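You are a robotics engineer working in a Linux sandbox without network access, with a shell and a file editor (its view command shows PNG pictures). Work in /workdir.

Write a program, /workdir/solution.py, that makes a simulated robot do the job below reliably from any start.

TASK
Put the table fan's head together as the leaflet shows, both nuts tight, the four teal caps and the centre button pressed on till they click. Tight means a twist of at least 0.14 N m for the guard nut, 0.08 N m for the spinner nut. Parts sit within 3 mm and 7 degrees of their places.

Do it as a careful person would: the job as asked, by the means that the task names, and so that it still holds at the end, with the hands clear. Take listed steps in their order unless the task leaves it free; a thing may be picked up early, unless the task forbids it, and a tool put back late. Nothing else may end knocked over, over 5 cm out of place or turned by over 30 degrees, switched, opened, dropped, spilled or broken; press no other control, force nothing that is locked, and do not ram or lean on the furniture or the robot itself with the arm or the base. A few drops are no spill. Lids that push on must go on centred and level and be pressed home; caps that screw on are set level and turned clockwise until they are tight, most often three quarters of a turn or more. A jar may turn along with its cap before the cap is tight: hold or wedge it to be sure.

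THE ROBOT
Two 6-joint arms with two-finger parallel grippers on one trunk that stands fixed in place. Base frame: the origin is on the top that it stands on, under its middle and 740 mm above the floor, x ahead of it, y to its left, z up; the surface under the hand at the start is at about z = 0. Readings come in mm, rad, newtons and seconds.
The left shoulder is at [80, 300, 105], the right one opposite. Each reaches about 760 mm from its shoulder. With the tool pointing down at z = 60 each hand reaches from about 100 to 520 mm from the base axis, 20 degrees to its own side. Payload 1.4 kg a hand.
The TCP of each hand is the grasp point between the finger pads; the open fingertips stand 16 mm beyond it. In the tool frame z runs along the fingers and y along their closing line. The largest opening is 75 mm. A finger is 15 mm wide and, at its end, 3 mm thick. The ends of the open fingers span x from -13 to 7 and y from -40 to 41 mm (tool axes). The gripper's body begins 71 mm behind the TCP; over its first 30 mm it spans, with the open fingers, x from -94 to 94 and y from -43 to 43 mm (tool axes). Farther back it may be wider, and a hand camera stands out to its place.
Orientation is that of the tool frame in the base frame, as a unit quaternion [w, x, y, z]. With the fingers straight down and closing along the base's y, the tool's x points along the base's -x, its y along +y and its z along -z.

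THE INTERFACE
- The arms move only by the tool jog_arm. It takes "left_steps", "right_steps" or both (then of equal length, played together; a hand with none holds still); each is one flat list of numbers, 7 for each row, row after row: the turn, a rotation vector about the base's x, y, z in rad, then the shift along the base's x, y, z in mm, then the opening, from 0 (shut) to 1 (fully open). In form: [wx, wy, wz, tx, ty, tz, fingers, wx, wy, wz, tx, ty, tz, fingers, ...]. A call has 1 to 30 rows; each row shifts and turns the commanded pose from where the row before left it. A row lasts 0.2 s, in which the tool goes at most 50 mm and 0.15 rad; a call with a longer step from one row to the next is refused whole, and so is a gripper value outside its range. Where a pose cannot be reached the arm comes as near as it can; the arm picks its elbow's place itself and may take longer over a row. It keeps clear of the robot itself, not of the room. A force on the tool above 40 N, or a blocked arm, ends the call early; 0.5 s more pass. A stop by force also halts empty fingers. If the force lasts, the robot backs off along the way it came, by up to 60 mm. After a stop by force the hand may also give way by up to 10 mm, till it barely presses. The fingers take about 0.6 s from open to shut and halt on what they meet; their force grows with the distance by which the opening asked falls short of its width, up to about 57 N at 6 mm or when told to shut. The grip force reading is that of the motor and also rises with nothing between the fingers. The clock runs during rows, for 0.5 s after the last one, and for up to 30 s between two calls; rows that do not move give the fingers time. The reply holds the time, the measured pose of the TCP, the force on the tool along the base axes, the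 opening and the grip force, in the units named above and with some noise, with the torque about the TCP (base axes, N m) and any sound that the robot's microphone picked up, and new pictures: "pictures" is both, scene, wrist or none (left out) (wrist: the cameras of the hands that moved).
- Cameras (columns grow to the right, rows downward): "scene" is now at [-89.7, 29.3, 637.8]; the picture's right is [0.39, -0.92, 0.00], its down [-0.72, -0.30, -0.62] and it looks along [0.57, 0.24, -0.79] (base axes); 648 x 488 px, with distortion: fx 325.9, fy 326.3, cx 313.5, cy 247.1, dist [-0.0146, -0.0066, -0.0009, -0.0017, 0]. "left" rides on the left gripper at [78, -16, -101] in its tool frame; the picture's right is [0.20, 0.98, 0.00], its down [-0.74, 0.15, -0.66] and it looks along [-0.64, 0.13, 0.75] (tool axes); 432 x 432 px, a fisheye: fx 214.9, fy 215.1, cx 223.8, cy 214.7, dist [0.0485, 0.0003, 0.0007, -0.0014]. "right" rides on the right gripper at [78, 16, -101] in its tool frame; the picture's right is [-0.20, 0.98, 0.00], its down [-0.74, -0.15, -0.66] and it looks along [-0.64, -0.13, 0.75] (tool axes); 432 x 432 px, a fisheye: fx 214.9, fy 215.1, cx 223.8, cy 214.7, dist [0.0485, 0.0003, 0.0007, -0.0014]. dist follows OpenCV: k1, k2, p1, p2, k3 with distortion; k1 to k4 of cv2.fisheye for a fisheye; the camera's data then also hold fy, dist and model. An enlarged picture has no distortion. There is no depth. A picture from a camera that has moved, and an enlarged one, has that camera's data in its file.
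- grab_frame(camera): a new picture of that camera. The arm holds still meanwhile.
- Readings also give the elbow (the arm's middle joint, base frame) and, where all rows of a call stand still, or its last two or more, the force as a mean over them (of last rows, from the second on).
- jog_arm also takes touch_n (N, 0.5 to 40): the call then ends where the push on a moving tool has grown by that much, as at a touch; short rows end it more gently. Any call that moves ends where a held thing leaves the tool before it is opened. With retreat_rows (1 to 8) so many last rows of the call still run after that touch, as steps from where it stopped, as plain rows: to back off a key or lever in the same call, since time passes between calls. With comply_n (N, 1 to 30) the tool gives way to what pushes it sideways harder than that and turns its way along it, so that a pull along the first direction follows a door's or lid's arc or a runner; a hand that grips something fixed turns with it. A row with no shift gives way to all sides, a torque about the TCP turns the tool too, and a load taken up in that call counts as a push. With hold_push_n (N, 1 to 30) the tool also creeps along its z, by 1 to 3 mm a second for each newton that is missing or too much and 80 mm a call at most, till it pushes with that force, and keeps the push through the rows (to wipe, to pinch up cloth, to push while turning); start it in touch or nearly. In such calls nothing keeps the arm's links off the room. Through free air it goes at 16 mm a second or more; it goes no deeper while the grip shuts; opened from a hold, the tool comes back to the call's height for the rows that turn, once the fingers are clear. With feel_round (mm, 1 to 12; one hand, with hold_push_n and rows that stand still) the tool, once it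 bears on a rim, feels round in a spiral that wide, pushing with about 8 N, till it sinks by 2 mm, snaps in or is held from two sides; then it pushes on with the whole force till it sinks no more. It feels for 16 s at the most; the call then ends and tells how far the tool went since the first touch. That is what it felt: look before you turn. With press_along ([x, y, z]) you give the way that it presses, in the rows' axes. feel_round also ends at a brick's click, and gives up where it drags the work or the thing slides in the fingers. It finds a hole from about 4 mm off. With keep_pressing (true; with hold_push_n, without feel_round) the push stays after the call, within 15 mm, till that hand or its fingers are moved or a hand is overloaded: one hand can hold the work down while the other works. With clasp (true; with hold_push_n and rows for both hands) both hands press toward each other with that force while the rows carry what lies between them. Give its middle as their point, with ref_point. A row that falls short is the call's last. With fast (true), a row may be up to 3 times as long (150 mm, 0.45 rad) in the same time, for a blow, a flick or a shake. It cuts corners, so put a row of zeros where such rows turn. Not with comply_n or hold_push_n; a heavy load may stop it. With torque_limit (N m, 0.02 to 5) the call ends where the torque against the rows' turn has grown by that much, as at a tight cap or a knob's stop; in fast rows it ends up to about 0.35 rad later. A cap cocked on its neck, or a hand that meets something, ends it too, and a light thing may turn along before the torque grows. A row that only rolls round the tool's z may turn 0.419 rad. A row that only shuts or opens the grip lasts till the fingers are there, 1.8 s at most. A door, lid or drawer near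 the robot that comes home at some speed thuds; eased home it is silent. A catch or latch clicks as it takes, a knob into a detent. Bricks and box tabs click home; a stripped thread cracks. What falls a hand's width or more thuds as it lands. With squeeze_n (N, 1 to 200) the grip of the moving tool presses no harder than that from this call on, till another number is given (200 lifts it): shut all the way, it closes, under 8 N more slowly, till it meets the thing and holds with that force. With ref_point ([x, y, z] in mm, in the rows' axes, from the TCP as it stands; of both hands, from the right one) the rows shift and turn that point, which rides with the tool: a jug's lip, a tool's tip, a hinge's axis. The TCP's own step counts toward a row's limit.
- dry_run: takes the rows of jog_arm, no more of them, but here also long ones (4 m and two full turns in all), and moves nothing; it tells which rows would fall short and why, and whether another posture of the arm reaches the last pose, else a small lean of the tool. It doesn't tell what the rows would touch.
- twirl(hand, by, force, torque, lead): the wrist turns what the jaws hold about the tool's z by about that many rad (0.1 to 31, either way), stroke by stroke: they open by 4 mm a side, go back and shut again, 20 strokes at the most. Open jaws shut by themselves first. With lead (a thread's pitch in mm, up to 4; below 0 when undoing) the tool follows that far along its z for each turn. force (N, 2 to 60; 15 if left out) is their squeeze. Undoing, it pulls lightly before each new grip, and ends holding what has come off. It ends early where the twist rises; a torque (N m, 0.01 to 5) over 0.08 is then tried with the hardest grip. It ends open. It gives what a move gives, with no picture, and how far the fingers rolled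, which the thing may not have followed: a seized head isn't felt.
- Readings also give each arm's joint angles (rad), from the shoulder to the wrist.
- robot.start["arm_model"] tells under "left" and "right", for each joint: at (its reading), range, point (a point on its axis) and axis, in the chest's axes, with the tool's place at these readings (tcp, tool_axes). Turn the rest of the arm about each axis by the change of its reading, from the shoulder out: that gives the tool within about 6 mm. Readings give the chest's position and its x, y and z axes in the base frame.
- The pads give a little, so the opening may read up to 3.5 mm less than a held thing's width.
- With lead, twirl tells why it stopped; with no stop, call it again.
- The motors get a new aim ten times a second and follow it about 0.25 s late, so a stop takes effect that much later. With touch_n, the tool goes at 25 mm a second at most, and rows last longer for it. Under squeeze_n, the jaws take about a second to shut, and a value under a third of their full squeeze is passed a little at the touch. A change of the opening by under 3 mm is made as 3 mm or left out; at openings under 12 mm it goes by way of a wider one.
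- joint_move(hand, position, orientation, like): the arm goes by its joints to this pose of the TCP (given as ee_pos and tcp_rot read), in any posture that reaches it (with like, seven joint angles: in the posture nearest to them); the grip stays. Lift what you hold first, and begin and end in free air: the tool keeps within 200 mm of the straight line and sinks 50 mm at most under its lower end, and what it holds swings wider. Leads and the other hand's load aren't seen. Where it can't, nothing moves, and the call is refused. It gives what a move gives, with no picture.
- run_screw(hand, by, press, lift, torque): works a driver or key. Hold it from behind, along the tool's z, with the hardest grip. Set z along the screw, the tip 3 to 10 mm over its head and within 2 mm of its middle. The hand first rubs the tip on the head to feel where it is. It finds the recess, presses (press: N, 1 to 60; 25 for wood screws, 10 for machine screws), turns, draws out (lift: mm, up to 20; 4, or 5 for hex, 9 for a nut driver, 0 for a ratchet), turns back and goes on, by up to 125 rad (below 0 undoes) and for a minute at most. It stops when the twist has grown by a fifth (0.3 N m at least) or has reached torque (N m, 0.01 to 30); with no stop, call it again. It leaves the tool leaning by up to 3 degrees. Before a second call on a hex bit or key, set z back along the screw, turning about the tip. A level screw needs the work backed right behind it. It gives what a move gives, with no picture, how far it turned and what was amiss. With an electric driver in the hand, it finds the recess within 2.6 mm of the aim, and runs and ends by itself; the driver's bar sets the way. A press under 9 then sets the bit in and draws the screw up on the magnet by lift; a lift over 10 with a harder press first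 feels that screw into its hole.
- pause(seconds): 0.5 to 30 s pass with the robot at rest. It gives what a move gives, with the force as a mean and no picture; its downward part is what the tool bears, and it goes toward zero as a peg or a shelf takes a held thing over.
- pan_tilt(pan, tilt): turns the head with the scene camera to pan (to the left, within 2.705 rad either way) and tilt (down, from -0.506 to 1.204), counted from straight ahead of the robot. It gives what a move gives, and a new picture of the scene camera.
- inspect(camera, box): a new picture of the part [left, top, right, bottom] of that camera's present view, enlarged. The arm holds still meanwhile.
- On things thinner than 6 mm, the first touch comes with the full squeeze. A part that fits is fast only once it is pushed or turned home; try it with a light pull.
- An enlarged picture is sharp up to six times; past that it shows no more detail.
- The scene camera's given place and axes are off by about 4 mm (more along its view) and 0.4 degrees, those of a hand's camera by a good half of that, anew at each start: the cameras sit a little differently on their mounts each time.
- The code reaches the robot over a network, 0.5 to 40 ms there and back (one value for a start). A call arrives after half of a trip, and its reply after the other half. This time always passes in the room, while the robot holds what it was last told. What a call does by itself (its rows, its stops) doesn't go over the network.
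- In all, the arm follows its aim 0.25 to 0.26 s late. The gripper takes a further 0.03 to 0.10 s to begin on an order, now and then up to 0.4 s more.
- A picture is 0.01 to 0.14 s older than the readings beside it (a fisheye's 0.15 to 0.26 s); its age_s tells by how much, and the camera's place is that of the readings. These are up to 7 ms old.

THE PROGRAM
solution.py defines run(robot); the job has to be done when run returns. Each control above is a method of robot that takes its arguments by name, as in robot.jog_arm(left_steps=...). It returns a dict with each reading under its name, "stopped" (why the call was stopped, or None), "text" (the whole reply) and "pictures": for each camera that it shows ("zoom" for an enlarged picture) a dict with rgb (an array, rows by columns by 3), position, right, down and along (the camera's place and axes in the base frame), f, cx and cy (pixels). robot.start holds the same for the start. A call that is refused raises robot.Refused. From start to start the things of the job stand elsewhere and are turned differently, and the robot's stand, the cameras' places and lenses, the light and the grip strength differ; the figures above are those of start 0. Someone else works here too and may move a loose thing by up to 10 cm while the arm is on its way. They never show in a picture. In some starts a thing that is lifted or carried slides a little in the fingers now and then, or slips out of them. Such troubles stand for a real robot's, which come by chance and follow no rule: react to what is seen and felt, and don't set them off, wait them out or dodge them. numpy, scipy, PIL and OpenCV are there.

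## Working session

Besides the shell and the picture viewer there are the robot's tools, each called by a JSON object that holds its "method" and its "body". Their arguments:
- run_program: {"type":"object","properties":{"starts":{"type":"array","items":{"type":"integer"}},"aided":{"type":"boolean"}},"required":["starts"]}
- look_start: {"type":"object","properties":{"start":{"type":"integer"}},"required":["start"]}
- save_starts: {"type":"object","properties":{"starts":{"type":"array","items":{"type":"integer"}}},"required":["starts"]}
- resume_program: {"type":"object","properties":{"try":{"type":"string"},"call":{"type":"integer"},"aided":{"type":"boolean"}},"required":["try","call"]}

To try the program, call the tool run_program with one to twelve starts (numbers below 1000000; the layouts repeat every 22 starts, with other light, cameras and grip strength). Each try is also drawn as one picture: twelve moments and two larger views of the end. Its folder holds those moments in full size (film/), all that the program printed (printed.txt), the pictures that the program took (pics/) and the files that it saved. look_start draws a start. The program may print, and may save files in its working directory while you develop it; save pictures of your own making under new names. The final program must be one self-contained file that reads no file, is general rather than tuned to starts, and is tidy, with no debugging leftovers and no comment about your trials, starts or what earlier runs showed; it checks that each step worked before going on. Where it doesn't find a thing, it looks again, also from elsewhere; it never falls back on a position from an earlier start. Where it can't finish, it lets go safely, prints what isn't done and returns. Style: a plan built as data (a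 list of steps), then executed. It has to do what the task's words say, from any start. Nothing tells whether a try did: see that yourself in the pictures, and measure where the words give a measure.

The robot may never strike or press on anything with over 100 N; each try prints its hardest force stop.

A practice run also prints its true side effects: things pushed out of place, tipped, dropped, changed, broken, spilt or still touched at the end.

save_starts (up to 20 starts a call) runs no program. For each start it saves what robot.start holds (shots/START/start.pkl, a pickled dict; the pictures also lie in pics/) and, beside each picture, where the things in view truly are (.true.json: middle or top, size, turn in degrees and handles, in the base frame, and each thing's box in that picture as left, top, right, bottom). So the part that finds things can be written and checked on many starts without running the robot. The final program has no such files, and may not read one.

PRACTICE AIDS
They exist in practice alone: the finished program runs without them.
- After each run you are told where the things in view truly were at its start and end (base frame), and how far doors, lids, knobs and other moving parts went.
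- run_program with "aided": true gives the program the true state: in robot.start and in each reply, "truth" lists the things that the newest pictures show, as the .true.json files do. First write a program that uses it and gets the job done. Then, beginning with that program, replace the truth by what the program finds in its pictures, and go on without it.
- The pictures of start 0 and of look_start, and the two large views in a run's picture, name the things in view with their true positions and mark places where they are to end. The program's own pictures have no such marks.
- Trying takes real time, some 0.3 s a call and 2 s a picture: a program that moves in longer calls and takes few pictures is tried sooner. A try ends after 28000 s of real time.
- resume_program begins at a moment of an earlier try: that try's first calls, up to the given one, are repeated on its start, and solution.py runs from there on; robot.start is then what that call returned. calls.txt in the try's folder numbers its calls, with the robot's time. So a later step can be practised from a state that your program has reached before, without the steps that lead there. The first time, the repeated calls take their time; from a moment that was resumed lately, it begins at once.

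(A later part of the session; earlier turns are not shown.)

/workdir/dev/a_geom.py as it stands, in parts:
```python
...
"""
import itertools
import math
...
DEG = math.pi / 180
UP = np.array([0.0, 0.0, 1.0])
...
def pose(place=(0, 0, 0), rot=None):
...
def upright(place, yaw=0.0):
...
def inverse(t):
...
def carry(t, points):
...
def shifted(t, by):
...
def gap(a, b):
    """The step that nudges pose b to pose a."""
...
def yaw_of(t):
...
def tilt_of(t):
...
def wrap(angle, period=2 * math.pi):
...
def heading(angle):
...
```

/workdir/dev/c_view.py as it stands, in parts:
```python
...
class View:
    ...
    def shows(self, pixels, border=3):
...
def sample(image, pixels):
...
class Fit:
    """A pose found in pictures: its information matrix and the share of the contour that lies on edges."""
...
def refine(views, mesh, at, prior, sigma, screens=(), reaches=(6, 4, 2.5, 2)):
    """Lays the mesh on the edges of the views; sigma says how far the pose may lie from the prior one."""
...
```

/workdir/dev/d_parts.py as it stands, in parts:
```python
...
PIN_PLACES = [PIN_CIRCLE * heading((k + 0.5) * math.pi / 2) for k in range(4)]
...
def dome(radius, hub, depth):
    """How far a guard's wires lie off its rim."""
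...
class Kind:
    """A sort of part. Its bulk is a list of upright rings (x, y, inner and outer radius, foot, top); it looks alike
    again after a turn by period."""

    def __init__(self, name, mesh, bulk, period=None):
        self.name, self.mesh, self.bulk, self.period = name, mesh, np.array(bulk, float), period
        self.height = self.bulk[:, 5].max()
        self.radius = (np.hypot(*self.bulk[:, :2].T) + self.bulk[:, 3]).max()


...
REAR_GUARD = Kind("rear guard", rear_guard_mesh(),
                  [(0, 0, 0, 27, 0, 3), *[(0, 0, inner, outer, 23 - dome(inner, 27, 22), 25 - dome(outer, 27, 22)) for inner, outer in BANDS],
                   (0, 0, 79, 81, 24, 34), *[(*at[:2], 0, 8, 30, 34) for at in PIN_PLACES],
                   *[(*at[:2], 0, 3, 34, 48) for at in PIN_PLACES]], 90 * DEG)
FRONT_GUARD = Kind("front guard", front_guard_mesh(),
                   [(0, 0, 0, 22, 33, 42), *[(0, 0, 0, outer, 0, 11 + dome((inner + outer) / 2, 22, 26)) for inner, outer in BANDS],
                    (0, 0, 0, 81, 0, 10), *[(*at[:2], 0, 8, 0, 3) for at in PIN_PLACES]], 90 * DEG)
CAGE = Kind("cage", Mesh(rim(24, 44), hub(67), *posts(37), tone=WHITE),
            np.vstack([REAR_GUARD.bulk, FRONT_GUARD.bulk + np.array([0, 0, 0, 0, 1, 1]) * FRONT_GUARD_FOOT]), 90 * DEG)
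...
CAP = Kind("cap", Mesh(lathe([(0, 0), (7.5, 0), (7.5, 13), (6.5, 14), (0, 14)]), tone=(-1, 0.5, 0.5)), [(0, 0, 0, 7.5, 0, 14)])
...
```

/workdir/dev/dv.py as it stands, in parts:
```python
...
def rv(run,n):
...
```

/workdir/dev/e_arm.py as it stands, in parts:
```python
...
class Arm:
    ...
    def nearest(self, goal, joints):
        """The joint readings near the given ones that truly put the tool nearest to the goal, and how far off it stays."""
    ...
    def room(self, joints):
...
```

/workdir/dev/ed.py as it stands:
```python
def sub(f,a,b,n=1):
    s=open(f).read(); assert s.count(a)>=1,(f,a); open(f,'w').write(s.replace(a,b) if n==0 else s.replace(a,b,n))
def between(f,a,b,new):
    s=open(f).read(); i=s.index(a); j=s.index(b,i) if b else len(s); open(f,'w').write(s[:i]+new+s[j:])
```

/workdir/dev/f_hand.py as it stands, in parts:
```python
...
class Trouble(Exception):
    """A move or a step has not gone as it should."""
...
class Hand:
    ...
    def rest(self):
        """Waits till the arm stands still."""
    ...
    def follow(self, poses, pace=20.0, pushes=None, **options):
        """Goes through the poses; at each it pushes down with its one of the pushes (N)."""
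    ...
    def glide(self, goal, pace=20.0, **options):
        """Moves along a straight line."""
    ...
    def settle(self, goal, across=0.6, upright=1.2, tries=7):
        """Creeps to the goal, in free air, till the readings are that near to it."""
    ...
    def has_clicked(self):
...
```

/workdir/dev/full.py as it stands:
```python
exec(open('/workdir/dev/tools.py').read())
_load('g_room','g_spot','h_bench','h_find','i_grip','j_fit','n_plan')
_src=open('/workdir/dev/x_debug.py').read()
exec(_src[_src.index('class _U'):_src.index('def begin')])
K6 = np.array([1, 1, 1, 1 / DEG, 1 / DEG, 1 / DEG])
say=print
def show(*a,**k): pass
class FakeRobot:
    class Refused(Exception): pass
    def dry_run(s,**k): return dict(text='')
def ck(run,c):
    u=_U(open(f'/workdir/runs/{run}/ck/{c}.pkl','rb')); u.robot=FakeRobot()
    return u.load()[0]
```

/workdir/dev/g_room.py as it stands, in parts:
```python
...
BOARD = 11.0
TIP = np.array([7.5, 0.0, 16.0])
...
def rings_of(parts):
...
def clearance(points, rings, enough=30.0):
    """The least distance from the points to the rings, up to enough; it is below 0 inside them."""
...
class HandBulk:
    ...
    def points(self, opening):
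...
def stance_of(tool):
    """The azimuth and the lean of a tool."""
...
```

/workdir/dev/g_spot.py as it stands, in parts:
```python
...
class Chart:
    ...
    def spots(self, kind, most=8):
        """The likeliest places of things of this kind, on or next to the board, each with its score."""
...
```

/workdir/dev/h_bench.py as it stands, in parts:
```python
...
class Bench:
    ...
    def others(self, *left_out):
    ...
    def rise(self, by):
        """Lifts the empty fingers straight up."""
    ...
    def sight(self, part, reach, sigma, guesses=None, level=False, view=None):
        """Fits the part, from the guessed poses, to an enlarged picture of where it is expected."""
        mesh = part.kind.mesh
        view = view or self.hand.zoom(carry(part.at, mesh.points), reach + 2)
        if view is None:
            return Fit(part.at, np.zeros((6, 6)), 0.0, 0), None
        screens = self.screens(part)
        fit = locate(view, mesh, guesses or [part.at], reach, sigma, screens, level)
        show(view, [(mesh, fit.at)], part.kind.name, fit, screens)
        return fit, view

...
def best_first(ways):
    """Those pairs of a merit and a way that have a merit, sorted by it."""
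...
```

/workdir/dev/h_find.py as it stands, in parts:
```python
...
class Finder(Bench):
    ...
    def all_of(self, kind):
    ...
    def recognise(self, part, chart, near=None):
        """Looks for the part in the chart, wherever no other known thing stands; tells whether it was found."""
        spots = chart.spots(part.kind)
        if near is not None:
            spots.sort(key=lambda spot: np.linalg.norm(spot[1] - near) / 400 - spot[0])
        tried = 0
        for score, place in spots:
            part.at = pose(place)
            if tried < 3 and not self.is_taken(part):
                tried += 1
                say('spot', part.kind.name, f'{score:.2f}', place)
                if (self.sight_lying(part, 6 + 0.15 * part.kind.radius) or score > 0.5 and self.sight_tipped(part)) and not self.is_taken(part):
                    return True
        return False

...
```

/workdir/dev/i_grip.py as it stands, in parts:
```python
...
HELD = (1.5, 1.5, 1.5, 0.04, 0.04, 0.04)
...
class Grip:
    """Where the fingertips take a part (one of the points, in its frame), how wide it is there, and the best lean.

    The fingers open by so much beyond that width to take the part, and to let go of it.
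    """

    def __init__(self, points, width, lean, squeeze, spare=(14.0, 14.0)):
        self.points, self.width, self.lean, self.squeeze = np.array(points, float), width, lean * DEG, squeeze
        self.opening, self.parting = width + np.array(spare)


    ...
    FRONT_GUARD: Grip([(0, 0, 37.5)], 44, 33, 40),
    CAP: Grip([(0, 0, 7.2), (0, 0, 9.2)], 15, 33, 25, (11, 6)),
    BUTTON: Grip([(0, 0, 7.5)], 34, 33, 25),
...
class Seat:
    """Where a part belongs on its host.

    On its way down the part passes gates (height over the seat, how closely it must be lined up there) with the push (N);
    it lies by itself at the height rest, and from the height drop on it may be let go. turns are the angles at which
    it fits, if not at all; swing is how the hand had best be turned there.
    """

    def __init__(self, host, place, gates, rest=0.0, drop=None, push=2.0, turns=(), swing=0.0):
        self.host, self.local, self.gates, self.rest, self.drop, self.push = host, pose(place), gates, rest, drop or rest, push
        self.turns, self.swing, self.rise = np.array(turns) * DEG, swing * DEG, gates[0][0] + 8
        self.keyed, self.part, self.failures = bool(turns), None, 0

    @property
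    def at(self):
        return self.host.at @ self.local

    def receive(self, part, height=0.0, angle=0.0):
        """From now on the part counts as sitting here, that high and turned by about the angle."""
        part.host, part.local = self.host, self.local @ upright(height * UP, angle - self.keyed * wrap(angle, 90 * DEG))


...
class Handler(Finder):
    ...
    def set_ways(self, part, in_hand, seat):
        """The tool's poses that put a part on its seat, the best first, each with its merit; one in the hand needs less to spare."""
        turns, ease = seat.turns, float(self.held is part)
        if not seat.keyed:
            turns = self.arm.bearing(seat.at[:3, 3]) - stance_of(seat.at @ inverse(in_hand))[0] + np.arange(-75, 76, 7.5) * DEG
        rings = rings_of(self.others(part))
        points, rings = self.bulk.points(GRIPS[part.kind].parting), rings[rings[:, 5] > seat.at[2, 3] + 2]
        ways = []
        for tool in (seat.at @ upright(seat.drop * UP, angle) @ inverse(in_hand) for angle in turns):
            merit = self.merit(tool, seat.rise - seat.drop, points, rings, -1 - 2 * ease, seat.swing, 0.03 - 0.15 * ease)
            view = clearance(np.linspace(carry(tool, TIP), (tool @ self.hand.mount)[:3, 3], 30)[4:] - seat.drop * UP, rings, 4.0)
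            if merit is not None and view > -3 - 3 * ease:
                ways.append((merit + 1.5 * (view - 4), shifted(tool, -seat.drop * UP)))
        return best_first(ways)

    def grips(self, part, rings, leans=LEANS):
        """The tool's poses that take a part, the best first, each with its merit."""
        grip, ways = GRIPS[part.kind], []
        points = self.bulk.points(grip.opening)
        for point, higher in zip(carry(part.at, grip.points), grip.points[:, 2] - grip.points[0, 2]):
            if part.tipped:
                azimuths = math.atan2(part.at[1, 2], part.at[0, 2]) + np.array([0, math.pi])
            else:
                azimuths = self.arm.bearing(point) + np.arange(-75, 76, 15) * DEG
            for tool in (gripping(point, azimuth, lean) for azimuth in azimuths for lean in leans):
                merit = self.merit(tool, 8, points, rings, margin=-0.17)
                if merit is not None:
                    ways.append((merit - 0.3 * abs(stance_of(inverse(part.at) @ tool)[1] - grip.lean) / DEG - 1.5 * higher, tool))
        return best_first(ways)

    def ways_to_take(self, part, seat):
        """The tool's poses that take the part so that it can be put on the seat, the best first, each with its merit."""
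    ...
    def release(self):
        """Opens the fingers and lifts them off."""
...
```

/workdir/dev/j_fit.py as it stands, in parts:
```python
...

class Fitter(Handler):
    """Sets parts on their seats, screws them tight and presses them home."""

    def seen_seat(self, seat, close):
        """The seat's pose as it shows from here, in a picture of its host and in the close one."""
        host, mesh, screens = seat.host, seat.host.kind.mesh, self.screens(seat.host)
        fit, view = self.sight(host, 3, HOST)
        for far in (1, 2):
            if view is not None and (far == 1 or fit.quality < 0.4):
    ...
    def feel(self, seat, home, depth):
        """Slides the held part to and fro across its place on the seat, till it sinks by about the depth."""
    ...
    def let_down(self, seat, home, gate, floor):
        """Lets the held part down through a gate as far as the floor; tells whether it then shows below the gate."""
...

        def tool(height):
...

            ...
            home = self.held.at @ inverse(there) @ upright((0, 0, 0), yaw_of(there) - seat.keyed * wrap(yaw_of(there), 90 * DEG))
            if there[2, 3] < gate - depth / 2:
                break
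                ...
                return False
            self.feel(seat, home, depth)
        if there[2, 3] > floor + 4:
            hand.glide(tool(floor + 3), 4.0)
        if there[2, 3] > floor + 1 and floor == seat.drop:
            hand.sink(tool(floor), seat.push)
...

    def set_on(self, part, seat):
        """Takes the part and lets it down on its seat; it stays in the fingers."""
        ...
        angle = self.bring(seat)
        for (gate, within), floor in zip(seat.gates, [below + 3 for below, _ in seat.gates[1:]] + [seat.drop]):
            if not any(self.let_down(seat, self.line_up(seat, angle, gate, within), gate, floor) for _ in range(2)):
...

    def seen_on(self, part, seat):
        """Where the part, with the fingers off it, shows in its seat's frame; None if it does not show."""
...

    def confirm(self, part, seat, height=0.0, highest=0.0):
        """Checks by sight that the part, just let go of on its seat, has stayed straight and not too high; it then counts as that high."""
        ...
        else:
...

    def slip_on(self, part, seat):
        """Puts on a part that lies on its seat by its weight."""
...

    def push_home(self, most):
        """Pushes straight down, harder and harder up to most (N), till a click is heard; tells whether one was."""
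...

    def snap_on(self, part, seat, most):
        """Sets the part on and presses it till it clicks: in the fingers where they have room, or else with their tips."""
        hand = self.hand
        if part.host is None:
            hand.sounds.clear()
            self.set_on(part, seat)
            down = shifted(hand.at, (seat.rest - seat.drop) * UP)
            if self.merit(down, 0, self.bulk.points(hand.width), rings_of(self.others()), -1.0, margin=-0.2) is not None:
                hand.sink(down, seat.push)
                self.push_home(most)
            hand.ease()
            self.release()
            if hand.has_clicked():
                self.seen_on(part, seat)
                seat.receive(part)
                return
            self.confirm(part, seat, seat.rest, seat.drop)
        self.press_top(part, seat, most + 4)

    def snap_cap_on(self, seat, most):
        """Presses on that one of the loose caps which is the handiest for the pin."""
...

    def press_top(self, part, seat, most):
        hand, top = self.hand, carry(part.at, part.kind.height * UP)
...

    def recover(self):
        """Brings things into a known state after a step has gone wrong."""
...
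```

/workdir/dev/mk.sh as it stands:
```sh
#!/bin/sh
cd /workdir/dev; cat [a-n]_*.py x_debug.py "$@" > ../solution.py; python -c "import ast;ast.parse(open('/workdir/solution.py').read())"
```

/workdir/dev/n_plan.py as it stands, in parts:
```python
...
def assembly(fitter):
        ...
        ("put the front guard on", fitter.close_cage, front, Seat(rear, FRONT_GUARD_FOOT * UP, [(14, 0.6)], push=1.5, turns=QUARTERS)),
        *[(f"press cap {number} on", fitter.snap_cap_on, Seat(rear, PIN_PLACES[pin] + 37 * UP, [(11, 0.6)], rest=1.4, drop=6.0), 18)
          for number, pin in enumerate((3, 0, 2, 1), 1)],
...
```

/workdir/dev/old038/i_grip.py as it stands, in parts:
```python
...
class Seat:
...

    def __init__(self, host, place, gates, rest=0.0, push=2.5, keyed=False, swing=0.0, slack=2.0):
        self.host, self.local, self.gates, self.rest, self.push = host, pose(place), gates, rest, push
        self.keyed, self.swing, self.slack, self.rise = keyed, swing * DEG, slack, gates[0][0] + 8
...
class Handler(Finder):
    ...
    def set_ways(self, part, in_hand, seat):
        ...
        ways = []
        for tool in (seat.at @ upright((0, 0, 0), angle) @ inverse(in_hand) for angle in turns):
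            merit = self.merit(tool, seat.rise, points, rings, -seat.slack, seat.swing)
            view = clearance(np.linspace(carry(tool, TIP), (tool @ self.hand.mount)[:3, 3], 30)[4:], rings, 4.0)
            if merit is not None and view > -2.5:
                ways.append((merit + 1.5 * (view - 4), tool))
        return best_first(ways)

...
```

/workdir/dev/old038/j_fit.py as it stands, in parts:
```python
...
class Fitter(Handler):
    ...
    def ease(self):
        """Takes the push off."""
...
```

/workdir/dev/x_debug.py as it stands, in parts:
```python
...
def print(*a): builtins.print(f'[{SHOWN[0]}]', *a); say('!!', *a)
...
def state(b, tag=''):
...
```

```bash
cd /workdir/dev; cat > /tmp/e.py <<'EOF'
exec(open('ed.py').read())
# wires
sub('d_parts.py','''    again after a turn by period."""

    def __init__(self, name, mesh, bulk, period=None):
        self.name, self.mesh, self.bulk, self.period = name, mesh, np.array(bulk, float), period
''','''    again after a turn by period; a guard's wires run along wire (radius, height)."""

    def __init__(self, name, mesh, bulk, period=None, wire=()):
        self.name, self.mesh, self.bulk, self.period, self.wire = name, mesh, np.array(bulk, float), period, wire
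''')
sub('d_parts.py','''*[(*at[:2], 0, 3, 34, 48) for at in PIN_PLACES]], 90 * DEG)''','''*[(*at[:2], 0, 3, 34, 48) for at in PIN_PLACES]], 90 * DEG,
                  [(radius, 24 - dome(radius, 27, 22)) for radius in range(36, 77, 4)])''')
sub('d_parts.py','''*[(*at[:2], 0, 8, 0, 3) for at in PIN_PLACES]], 90 * DEG)''','''*[(*at[:2], 0, 8, 0, 3) for at in PIN_PLACES]], 90 * DEG,
                   [(radius, 10 + dome(radius, 22, 26)) for radius in range(32, 77, 4)])''')
open('c_view.py','a').write('''

def by_wires(view, kind, fit, sigma, screens, wires=28, steps=48):
    """The fit of a guard, turned to where its wires show as light lines."""
    pitch = 2 * math.pi / wires
    circle = np.array([heading(angle) for angle in np.arange(wires * steps) * pitch / steps])
    pixels = view.pixels(carry(fit.at, [radius * circle + height * UP for radius, height in kind.wire]))
    white = sample(cv2.GaussianBlur(view.rgb.min(2).astype(np.float32), (0, 0), 0.8), pixels)
    ridge = white - np.maximum(np.roll(white, steps // 4, 1), np.roll(white, -steps // 4, 1))
    score = (np.clip(ridge, -40, 40) * view.shows(pixels)).reshape(-1, steps).mean(0)
    score = sum(np.roll(score, k) * (4 - abs(k)) / 16 for k in range(-3, 4))
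    if score.max() - np.median(score) < 4.5:
        return fit
    starts = [fit.at @ upright((0, 0, 0), (np.argmax(score) / steps - 0.5 + k) * pitch) for k in (0, -1, 1)]
    fits = [refine([view], kind.mesh, at, at, (*sigma[:5], 0.002), screens, (6, 4, 3, 2)) for at in starts]
    return max(fits, key=lambda found: found.quality + 0.02 * (found is fits[0]))
''')
sub('h_bench.py','''        show(view, [(mesh, fit.at)], part.kind.name''','''        if part.kind.wire and part.host is None:
            fit = by_wires(view, part.kind, fit, sigma, screens)
        show(view, [(mesh, fit.at)], part.kind.name''')
# seats without drop
sub('i_grip.py','''    it lies by itself at the height rest, and from the height drop on it may be let go. turns are the angles at which
    it fits, if not at all; swing is how the hand had best be turned there.''','''    it lies by itself at the height rest. turns are the angles at which it fits, if not at all; swing is how the hand
    had best be turned there.''')
sub('i_grip.py','rest=0.0, drop=None, push','rest=0.0, push')
sub('i_grip.py','self.rest, self.drop, self.push = host, pose(place), gates, rest, drop or rest, push','self.rest, self.push = host, pose(place), gates, rest, push')
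between('i_grip.py','        for tool in (seat.at @ upright(seat.drop','        return best_first(ways)','''        for tool in (seat.at @ upright((0, 0, 0), angle) @ inverse(in_hand) for angle in turns):
            merit = self.merit(shifted(tool, seat.rest * UP), seat.rise - seat.rest, points, rings, -1 - 2 * ease, seat.swing, -0.1 - 0.1 * ease)
            view = clearance(np.linspace(carry(tool, TIP), (tool @ self.hand.mount)[:3, 3], 30)[4:], rings, 4.0)
            if merit is not None and view > -3 - 3 * ease:
                ways.append((merit + 1.5 * (view - 4), tool))
''')
sub('i_grip.py','''    """Where the fingertips take a part (one of the points, in its frame), how wide it is there, and the best lean.
''','''    """Where the fingertips take a part (one of the points, in its frame), how wide it is there, and the best and the
    greatest lean at which it can be fitted.
''')
sub('i_grip.py','''squeeze, spare=(14.0, 14.0)):
        self.points, self.width, self.lean, self.squeeze = np.array(points, float), width, lean * DEG, squeeze
''','''squeeze, spare=(14.0, 14.0), most=90):
        self.points, self.width, self.squeeze = np.array(points, float), width, squeeze
        self.lean, self.most = lean * DEG, most * DEG
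''')
sub('i_grip.py','CAP: Grip([(0, 0, 7.2), (0, 0, 9.2)], 15, 33, 25, (11, 6)),','CAP: Grip([(0, 0, 9.4)], 15, 33, 25, (11, 6), 49),')
sub('i_grip.py','''                    ways.append((merit - 0.3 * abs(stance_of(inverse(part.at) @ tool)[1] - grip.lean) / DEG - 1.5 * higher, tool))''',
'''                    lean = stance_of(inverse(part.at) @ tool)[1]
                    ways.append((merit - (0.3 * abs(lean - grip.lean) + 3 * max(0, lean - grip.most)) / DEG - 1.5 * higher, tool))''')
sub('j_fit.py','floor == seat.drop','floor == seat.rest')
sub('j_fit.py','+ [seat.drop]','+ [seat.rest]')
sub('n_plan.py','rest=1.4, drop=6.0','rest=1.4')
between('j_fit.py','            if there[2, 3] < gate - depth / 2:','            self.feel(','''            if is_astray(seat, there, 5.0) or there[2, 3] >= gate - depth / 2 and not tries_left:
                hand.ease()
                hand.settle(tool(gate + 6), 2.0, 1.5)
                return False
            if there[2, 3] < gate - depth / 2:
                break
''')
sub('j_fit.py','''class Fitter(Handler):''','''def is_astray(seat, there, most):
    """Whether a part with this pose in the seat's frame lies over most mm beside it, or is turned off it."""
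    return math.hypot(*there[:2, 3]) > most or seat.keyed and abs(wrap(yaw_of(there), 90 * DEG)) > 4.5 * DEG


class Fitter(Handler):''')
between('j_fit.py','    def confirm(','    def slip_on','''    def confirm(self, part, seat):
        """Checks by sight that the part, just let go of, sits on its seat."""
        for _ in range(3):
            there = self.seen_on(part, seat)
            if there is not None and not is_astray(seat, there, 2.5) and there[2, 3] < 1.8 and tilt_of(there) < 4 * DEG:
                break
            self.rise(12)
        else:
            if there is not None:
                part.at = seat.at @ there
                raise Trouble(f"the {part.kind.name} does not sit right")
            there = inverse(seat.at) @ part.at
        seat.receive(part, 0.0, yaw_of(there))

''')
between('j_fit.py','    def push_home(','    def snap_cap_on','''    def snap_on(self, part, seat, most):
        """Sets the part on and pushes it straight down, harder and harder up to most (N), till it clicks."""
        hand = self.hand
        hand.sounds.clear()
        self.set_on(part, seat)
        start = hand.at
        with contextlib.suppress(Trouble):
            for push in np.arange(7, most, 2.0):
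                if not hand.has_clicked():
                    hand.follow([shifted(start, (hand.at[2, 3] - start[2, 3] - 0.5) * UP)], 6.0, [push], after=3)
                    state(self, f' push {push}')
        hand.follow([start], 10.0)
        hand.ease()
        if not hand.has_clicked():
            hand.glide(shifted(start, seat.rise * UP), 3.0)
            raise Trouble(f"the {part.kind.name} does not click")
        self.release()
        seat.receive(part)

''')
between('j_fit.py','    def press_top(','    def recover','')
sub('a_geom.py','import itertools','import contextlib\nimport itertools')
# search
sub('h_find.py','''            spots.sort(key=lambda spot: np.linalg.norm(spot[1] - near) / 400 - spot[0])''','''            spots.append((0.51, np.r_[near[:2], BOARD]))
            spots.sort(key=lambda spot: np.linalg.norm(spot[1] - near) / 400 - spot[0])''')
EOF
python /tmp/e.py; cat > t11.py <<'EOF'
exec(open('full.py').read())
import glob
for s in (0,2,3,8,16,17):
    run=f'046_start{s}'
    c=[int(l.split('call ')[1].split()[0]) for l in open(f'/workdir/runs/{run}/log.txt') if '== press cap 1' in l][0]
    b=ck(run,c); rear=b.all_of(CAGE)[0]
    for pin in (3,0,2,1):
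        seat=Seat(rear, PIN_PLACES[pin] + 37 * UP, [(11, 0.6)],rest=1.4)
        caps=[p for p in b.all_of(CAP) if p.host is None]
        m,cap=best_first(((b.ways_to_take(cap, seat) or [(-99, None)])[0][0], cap) for cap in caps)[0]
        m,tool=b.ways_to_take(cap,seat)[0]
        ih=inverse(tool)@cap.at
        w=b.set_ways(cap,ih,seat)[0]
        j=b.arm.nearest(shifted(w[1],19*UP),b.arm.home)[0]
        rings=rings_of(b.others(cap))
        print(s,pin,seat.at[:3,3],f'{m:.1f}',np.array(stance_of(tool))/DEG,np.array(stance_of(w[1]))/DEG,f'elbow {j[2]:.2f} room {b.arm.room(j):.2f} clear {clearance(carry(w[1],b.bulk.points(14)),rings):.1f} view {clearance(np.linspace(carry(w[1], TIP), (w[1] @ b.hand.mount)[:3, 3], 30)[4:], rings, 4.0):.1f}')
        seat.receive(cap)
EOF
python t11.py
```

```text
0 3 [570.42  28.25 110.  ] 12.6 [-35.23  49.  ] [ 9.48 49.  ] elbow 0.72 room 0.17 clear -0.7 view 1.5
0 0 [571.09 156.95 110.  ] 22.1 [-8.75 33.  ] [-15.63  33.  ] elbow 0.76 room 0.21 clear 1.1 view 3.5
0 2 [441.73  28.92 110.  ] 23.3 [-18.42  33.  ] [-87.87  33.  ] elbow 0.93 room 0.26 clear 1.4 view 3.6
0 1 [442.4  157.61 110.  ] 27.1 [-16.21  33.  ] [-42.91  33.  ] elbow 1.54 room 0.66 clear 2.9 view 4.0
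2 3 [584.87  24.18 110.  ] 9.1 [-20.67  49.  ] [ 2.27 49.  ] elbow 0.75 room 0.20 clear -0.6 view -1.1
2 0 [588.42 152.83 110.  ] 17.4 [-11.68  37.  ] [-15.57  37.  ] elbow 0.83 room 0.28 clear 0.6 view 0.9
2 2 [456.23  27.73 110.  ] 23.0 [-4.47 33.  ] [10.49 33.  ] elbow 0.94 room 0.26 clear -0.1 view 4.0
2 1 [459.78 156.38 110.  ] 26.7 [-8.21 33.  ] [-42.27  33.  ] elbow 1.49 room 0.58 clear 2.5 view 4.0
3 3 [582.19  31.84 110.  ] 10.9 [-5.11 49.  ] [10.3 49. ] elbow 0.58 room 0.03 clear -0.7 view 2.3
3 0 [582.75 160.53 110.  ] 19.0 [-4.86 33.  ] [-14.96  33.  ] elbow 0.60 room 0.05 clear 1.1 view 3.2
3 2 [453.5  32.4 110. ] 23.0 [-6.06 33.  ] [10.76 33.  ] elbow 0.96 room 0.29 clear -0.2 view 4.0
3 1 [454.06 161.09 110.  ] 25.9 [-28.54  37.  ] [-41.94  37.  ] elbow 1.59 room 0.70 clear 3.4 view 4.0
8 3 [575.88  26.59 110.  ] 11.5 [-24.37  49.  ] [ 9.57 49.  ] elbow 0.65 room 0.10 clear -0.7 view 1.9
8 0 [577.71 155.27 110.  ] 20.2 [-18.53  33.  ] [-15.62  33.  ] elbow 0.67 room 0.12 clear 1.1 view 3.0
8 2 [447.2   28.43 110.  ] 23.0 [-10.36  33.  ] [ 9.95 33.  ] elbow 0.99 room 0.33 clear -0.2 view 4.0
8 1 [449.03 157.11 110.  ] 26.9 [-18.49  33.  ] [-42.67  33.  ] elbow 1.52 room 0.63 clear 2.8 view 4.0
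16 3 [581.54  39.89 110.  ] 12.1 [-18.83  49.  ] [11. 49.] elbow 0.65 room 0.10 clear -0.7 view 1.9
16 0 [580.61 168.58 110.  ] 20.6 [-4.05 33.  ] [-14.16  33.  ] elbow 0.66 room 0.11 clear 1.1 view 3.4
16 2 [452.85  38.96 110.  ] 23.2 [-9.66 33.  ] [-86.09  33.  ] elbow 0.90 room 0.22 clear 1.3 view 3.9
16 1 [451.92 167.65 110.  ] 26.8 [-8.41 33.  ] [-41.15  33.  ] elbow 1.52 room 0.63 clear 2.7 view 4.0
17 3 [568.49  29.74 110.  ] 13.6 [-21.66  49.  ] [ 9.51 49.  ] elbow 0.73 room 0.18 clear -0.7 view 2.1
17 0 [568.98 158.43 110.  ] 21.5 [-21.89  33.  ] [-15.55  33.  ] elbow 0.76 room 0.21 clear 1.1 view 3.1
17 2 [439.8   30.23 110.  ] 23.6 [-31.31  33.  ] [-87.89  33.  ] elbow 0.93 room 0.27 clear 1.4 view 3.8
17 1 [440.29 158.93 110.  ] 27.1 [-15.01  33.  ] [-42.86  33.  ] elbow 1.54 room 0.66 clear 2.9 view 4.0
```

```bash
cd /workdir/runs; for s in 0 2 3 7 8 10 11 12 13 15 16 17; do echo -n "$s: "; awk '/==/{step=$3" "$4" "$5} /feel/{f[step]++} /aside /&&!/feel/{printf "aside(%s %s) ",$3,$4} /detour/{printf "detour "} /tight travel/{printf "TIGHT "} /lost/{printf "lost(%s) ",step} /spot /&&step!="find the parts"{printf "search(%s) ",step} END{for(k in f) printf "feel(%s)=%d ",k,f[k]; print ""}' 046_start$s/log.txt; done; for s in 0 2 3 7 8; do grep -E "twist|== (tighten|put the spacer|put the front)" 046_start$s/log.txt | awk '/twist/{printf "%s/%s:%s ",$3,$4,$7} /==/{printf "| "} END{print ""}'; done
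```

```text
0: aside(guard nut) aside(cap [415.97) detour feel(put the rear)=10 
2: aside(guard nut) aside(spinner nut) search(put the rear) search(put the rear) lost(tighten the spinner) lost(tighten the spinner) lost(tighten the spinner) feel(put the rear)=4 
3: aside(guard nut) search(press cap 4) 
7: aside(guard nut) aside(cap [416.81) 
8: aside(guard nut) aside(spinner nut) search(press cap 3) 
10: aside(guard nut) aside(spinner nut) feel(put the rear)=10 
11: aside(guard nut) aside(cap [399.74) feel(put the rear)=10 
12: aside(guard nut) aside(cap [396.73) search(put the rear) search(put the front) feel(start the spinner)=8 
13: aside(guard nut) aside(spinner nut) search(clear the way) detour 
15: aside(guard nut) 
16: aside(guard nut) aside(spinner nut) search(start the spinner) feel(put the propeller)=3 feel(put the front)=9 
17: aside(guard nut) feel(put the rear)=10 
| 4/2.0:0.12] 8/5.5:0.24] 12/9.5:0.43] 16/12.9:0.32] 20/16.5:0.34] | | 4/3.1:0.09] 8/6.7:0.11] 12/9.5:0.32] 16/13.3:0.38] | 
| 4/2.5:0.14] 8/5.8:0.22] 12/9.5:0.25] 16/13.2:0.38] 20/16.7:0.55] | | 4/3.0:0.15] 8/6.9:0.09] 12/8.8:0.38] 16/12.0:0.68] | 
| 4/2.8:0.05] 8/6.0:0.14] 12/9.9:0.25] 16/13.3:0.31] 20/16.8:0.42] 24/20.4:0.46] | | 4/2.8:0.12] 8/6.1:0.40] 12/9.5:0.30] | 
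| 4/2.7:0.08] 8/5.8:0.16] 12/9.8:0.32] 16/13.4:0.36] 20/17.0:0.38] | | 4/2.9:0.09] 8/6.9:0.03] 12/10.6:0.08] 16/14.1:0.26] 20/17.4:0.36] | 
| 4/2.2:0.13] 8/5.9:0.20] 12/10.2:0.18] 16/14.2:0.21] 20/17.6:0.23] 24/21.3:0.33] 28/24.7:0.40] 32/28.4:0.53] | | 4/2.9:0.02] 8/6.9:0.03] 12/10.6:0.19] 16/13.6:0.29] 20/16.7:0.58] | 
```

```bash
cd /workdir/dev; sh mk.sh; cat > t12.py <<'EOF'
exec(open('full.py').read())
exec(open('dv.py').read().split("if __name__")[0].split("\n",2)[2])
import time
for run,n in (('046_start16',175),('046_start16',179),('046_start16',181),('046_start16',183),('046_start2',187),('046_start2',192),('046_start2',198),('046_start16',57),('046_start16',66),('046_start0',73),('046_start0',83)):
    v=rv(run,n); at=v.items[0][1]; kind=FRONT_GUARD if 'front' in v.name else REAR_GUARD
    t=time.time(); f=by_wires(v,kind,Fit(at,None,0,0),HELD,v.screens)
    print(v.name,f'{f.quality:.2f}',gap(f.at,at)*K6,f'{time.time()-t:.2f}')
EOF
python t12.py
```

```text
start16 175 front guard q0.53 n297 0.63 [-0.12 -0.22 -0.09 -0.35  0.24  3.23] 0.08
start16 179 front guard q0.52 n448 0.60 [ 0.01 -0.14  0.05 -0.2  -0.07  2.71] 0.09
start16 181 front guard q0.55 n441 0.60 [-0.23  0.21  0.11  0.33  0.23  6.15] 0.09
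start16 183 front guard q0.60 n413 0.64 [-0.11  0.04 -0.   -0.04  0.17  6.46] 0.13
start2 187 front guard q0.44 n331 0.62 [-2.08  1.26  1.12 -0.25  0.02  6.69] 0.06
start2 192 front guard q0.54 n229 0.52 [ 0.08 -0.4  -0.31 -0.69  0.11 -0.8 ] 0.07
start2 198 front guard q0.53 n460 0.54 [ 0.08 -0.01 -0.26  0.14 -0.04  0.  ] 0.13
start16 57 rear guard q0.51 n506 0.62 [ 1.32 -0.53 -0.24 -0.01 -0.13  9.39] 0.06
start16 66 rear guard q0.66 n470 0.66 [ 0.    0.01 -0.02 -0.02  0.01 -0.26] 0.07
start0 73 rear guard q0.69 n452 0.00 [0. 0. 0. 0. 0. 0.] 0.01
start0 83 rear guard q0.62 n439 0.63 [-0.04 -0.15 -0.05 -0.04  0.04 -0.25] 0.07
```

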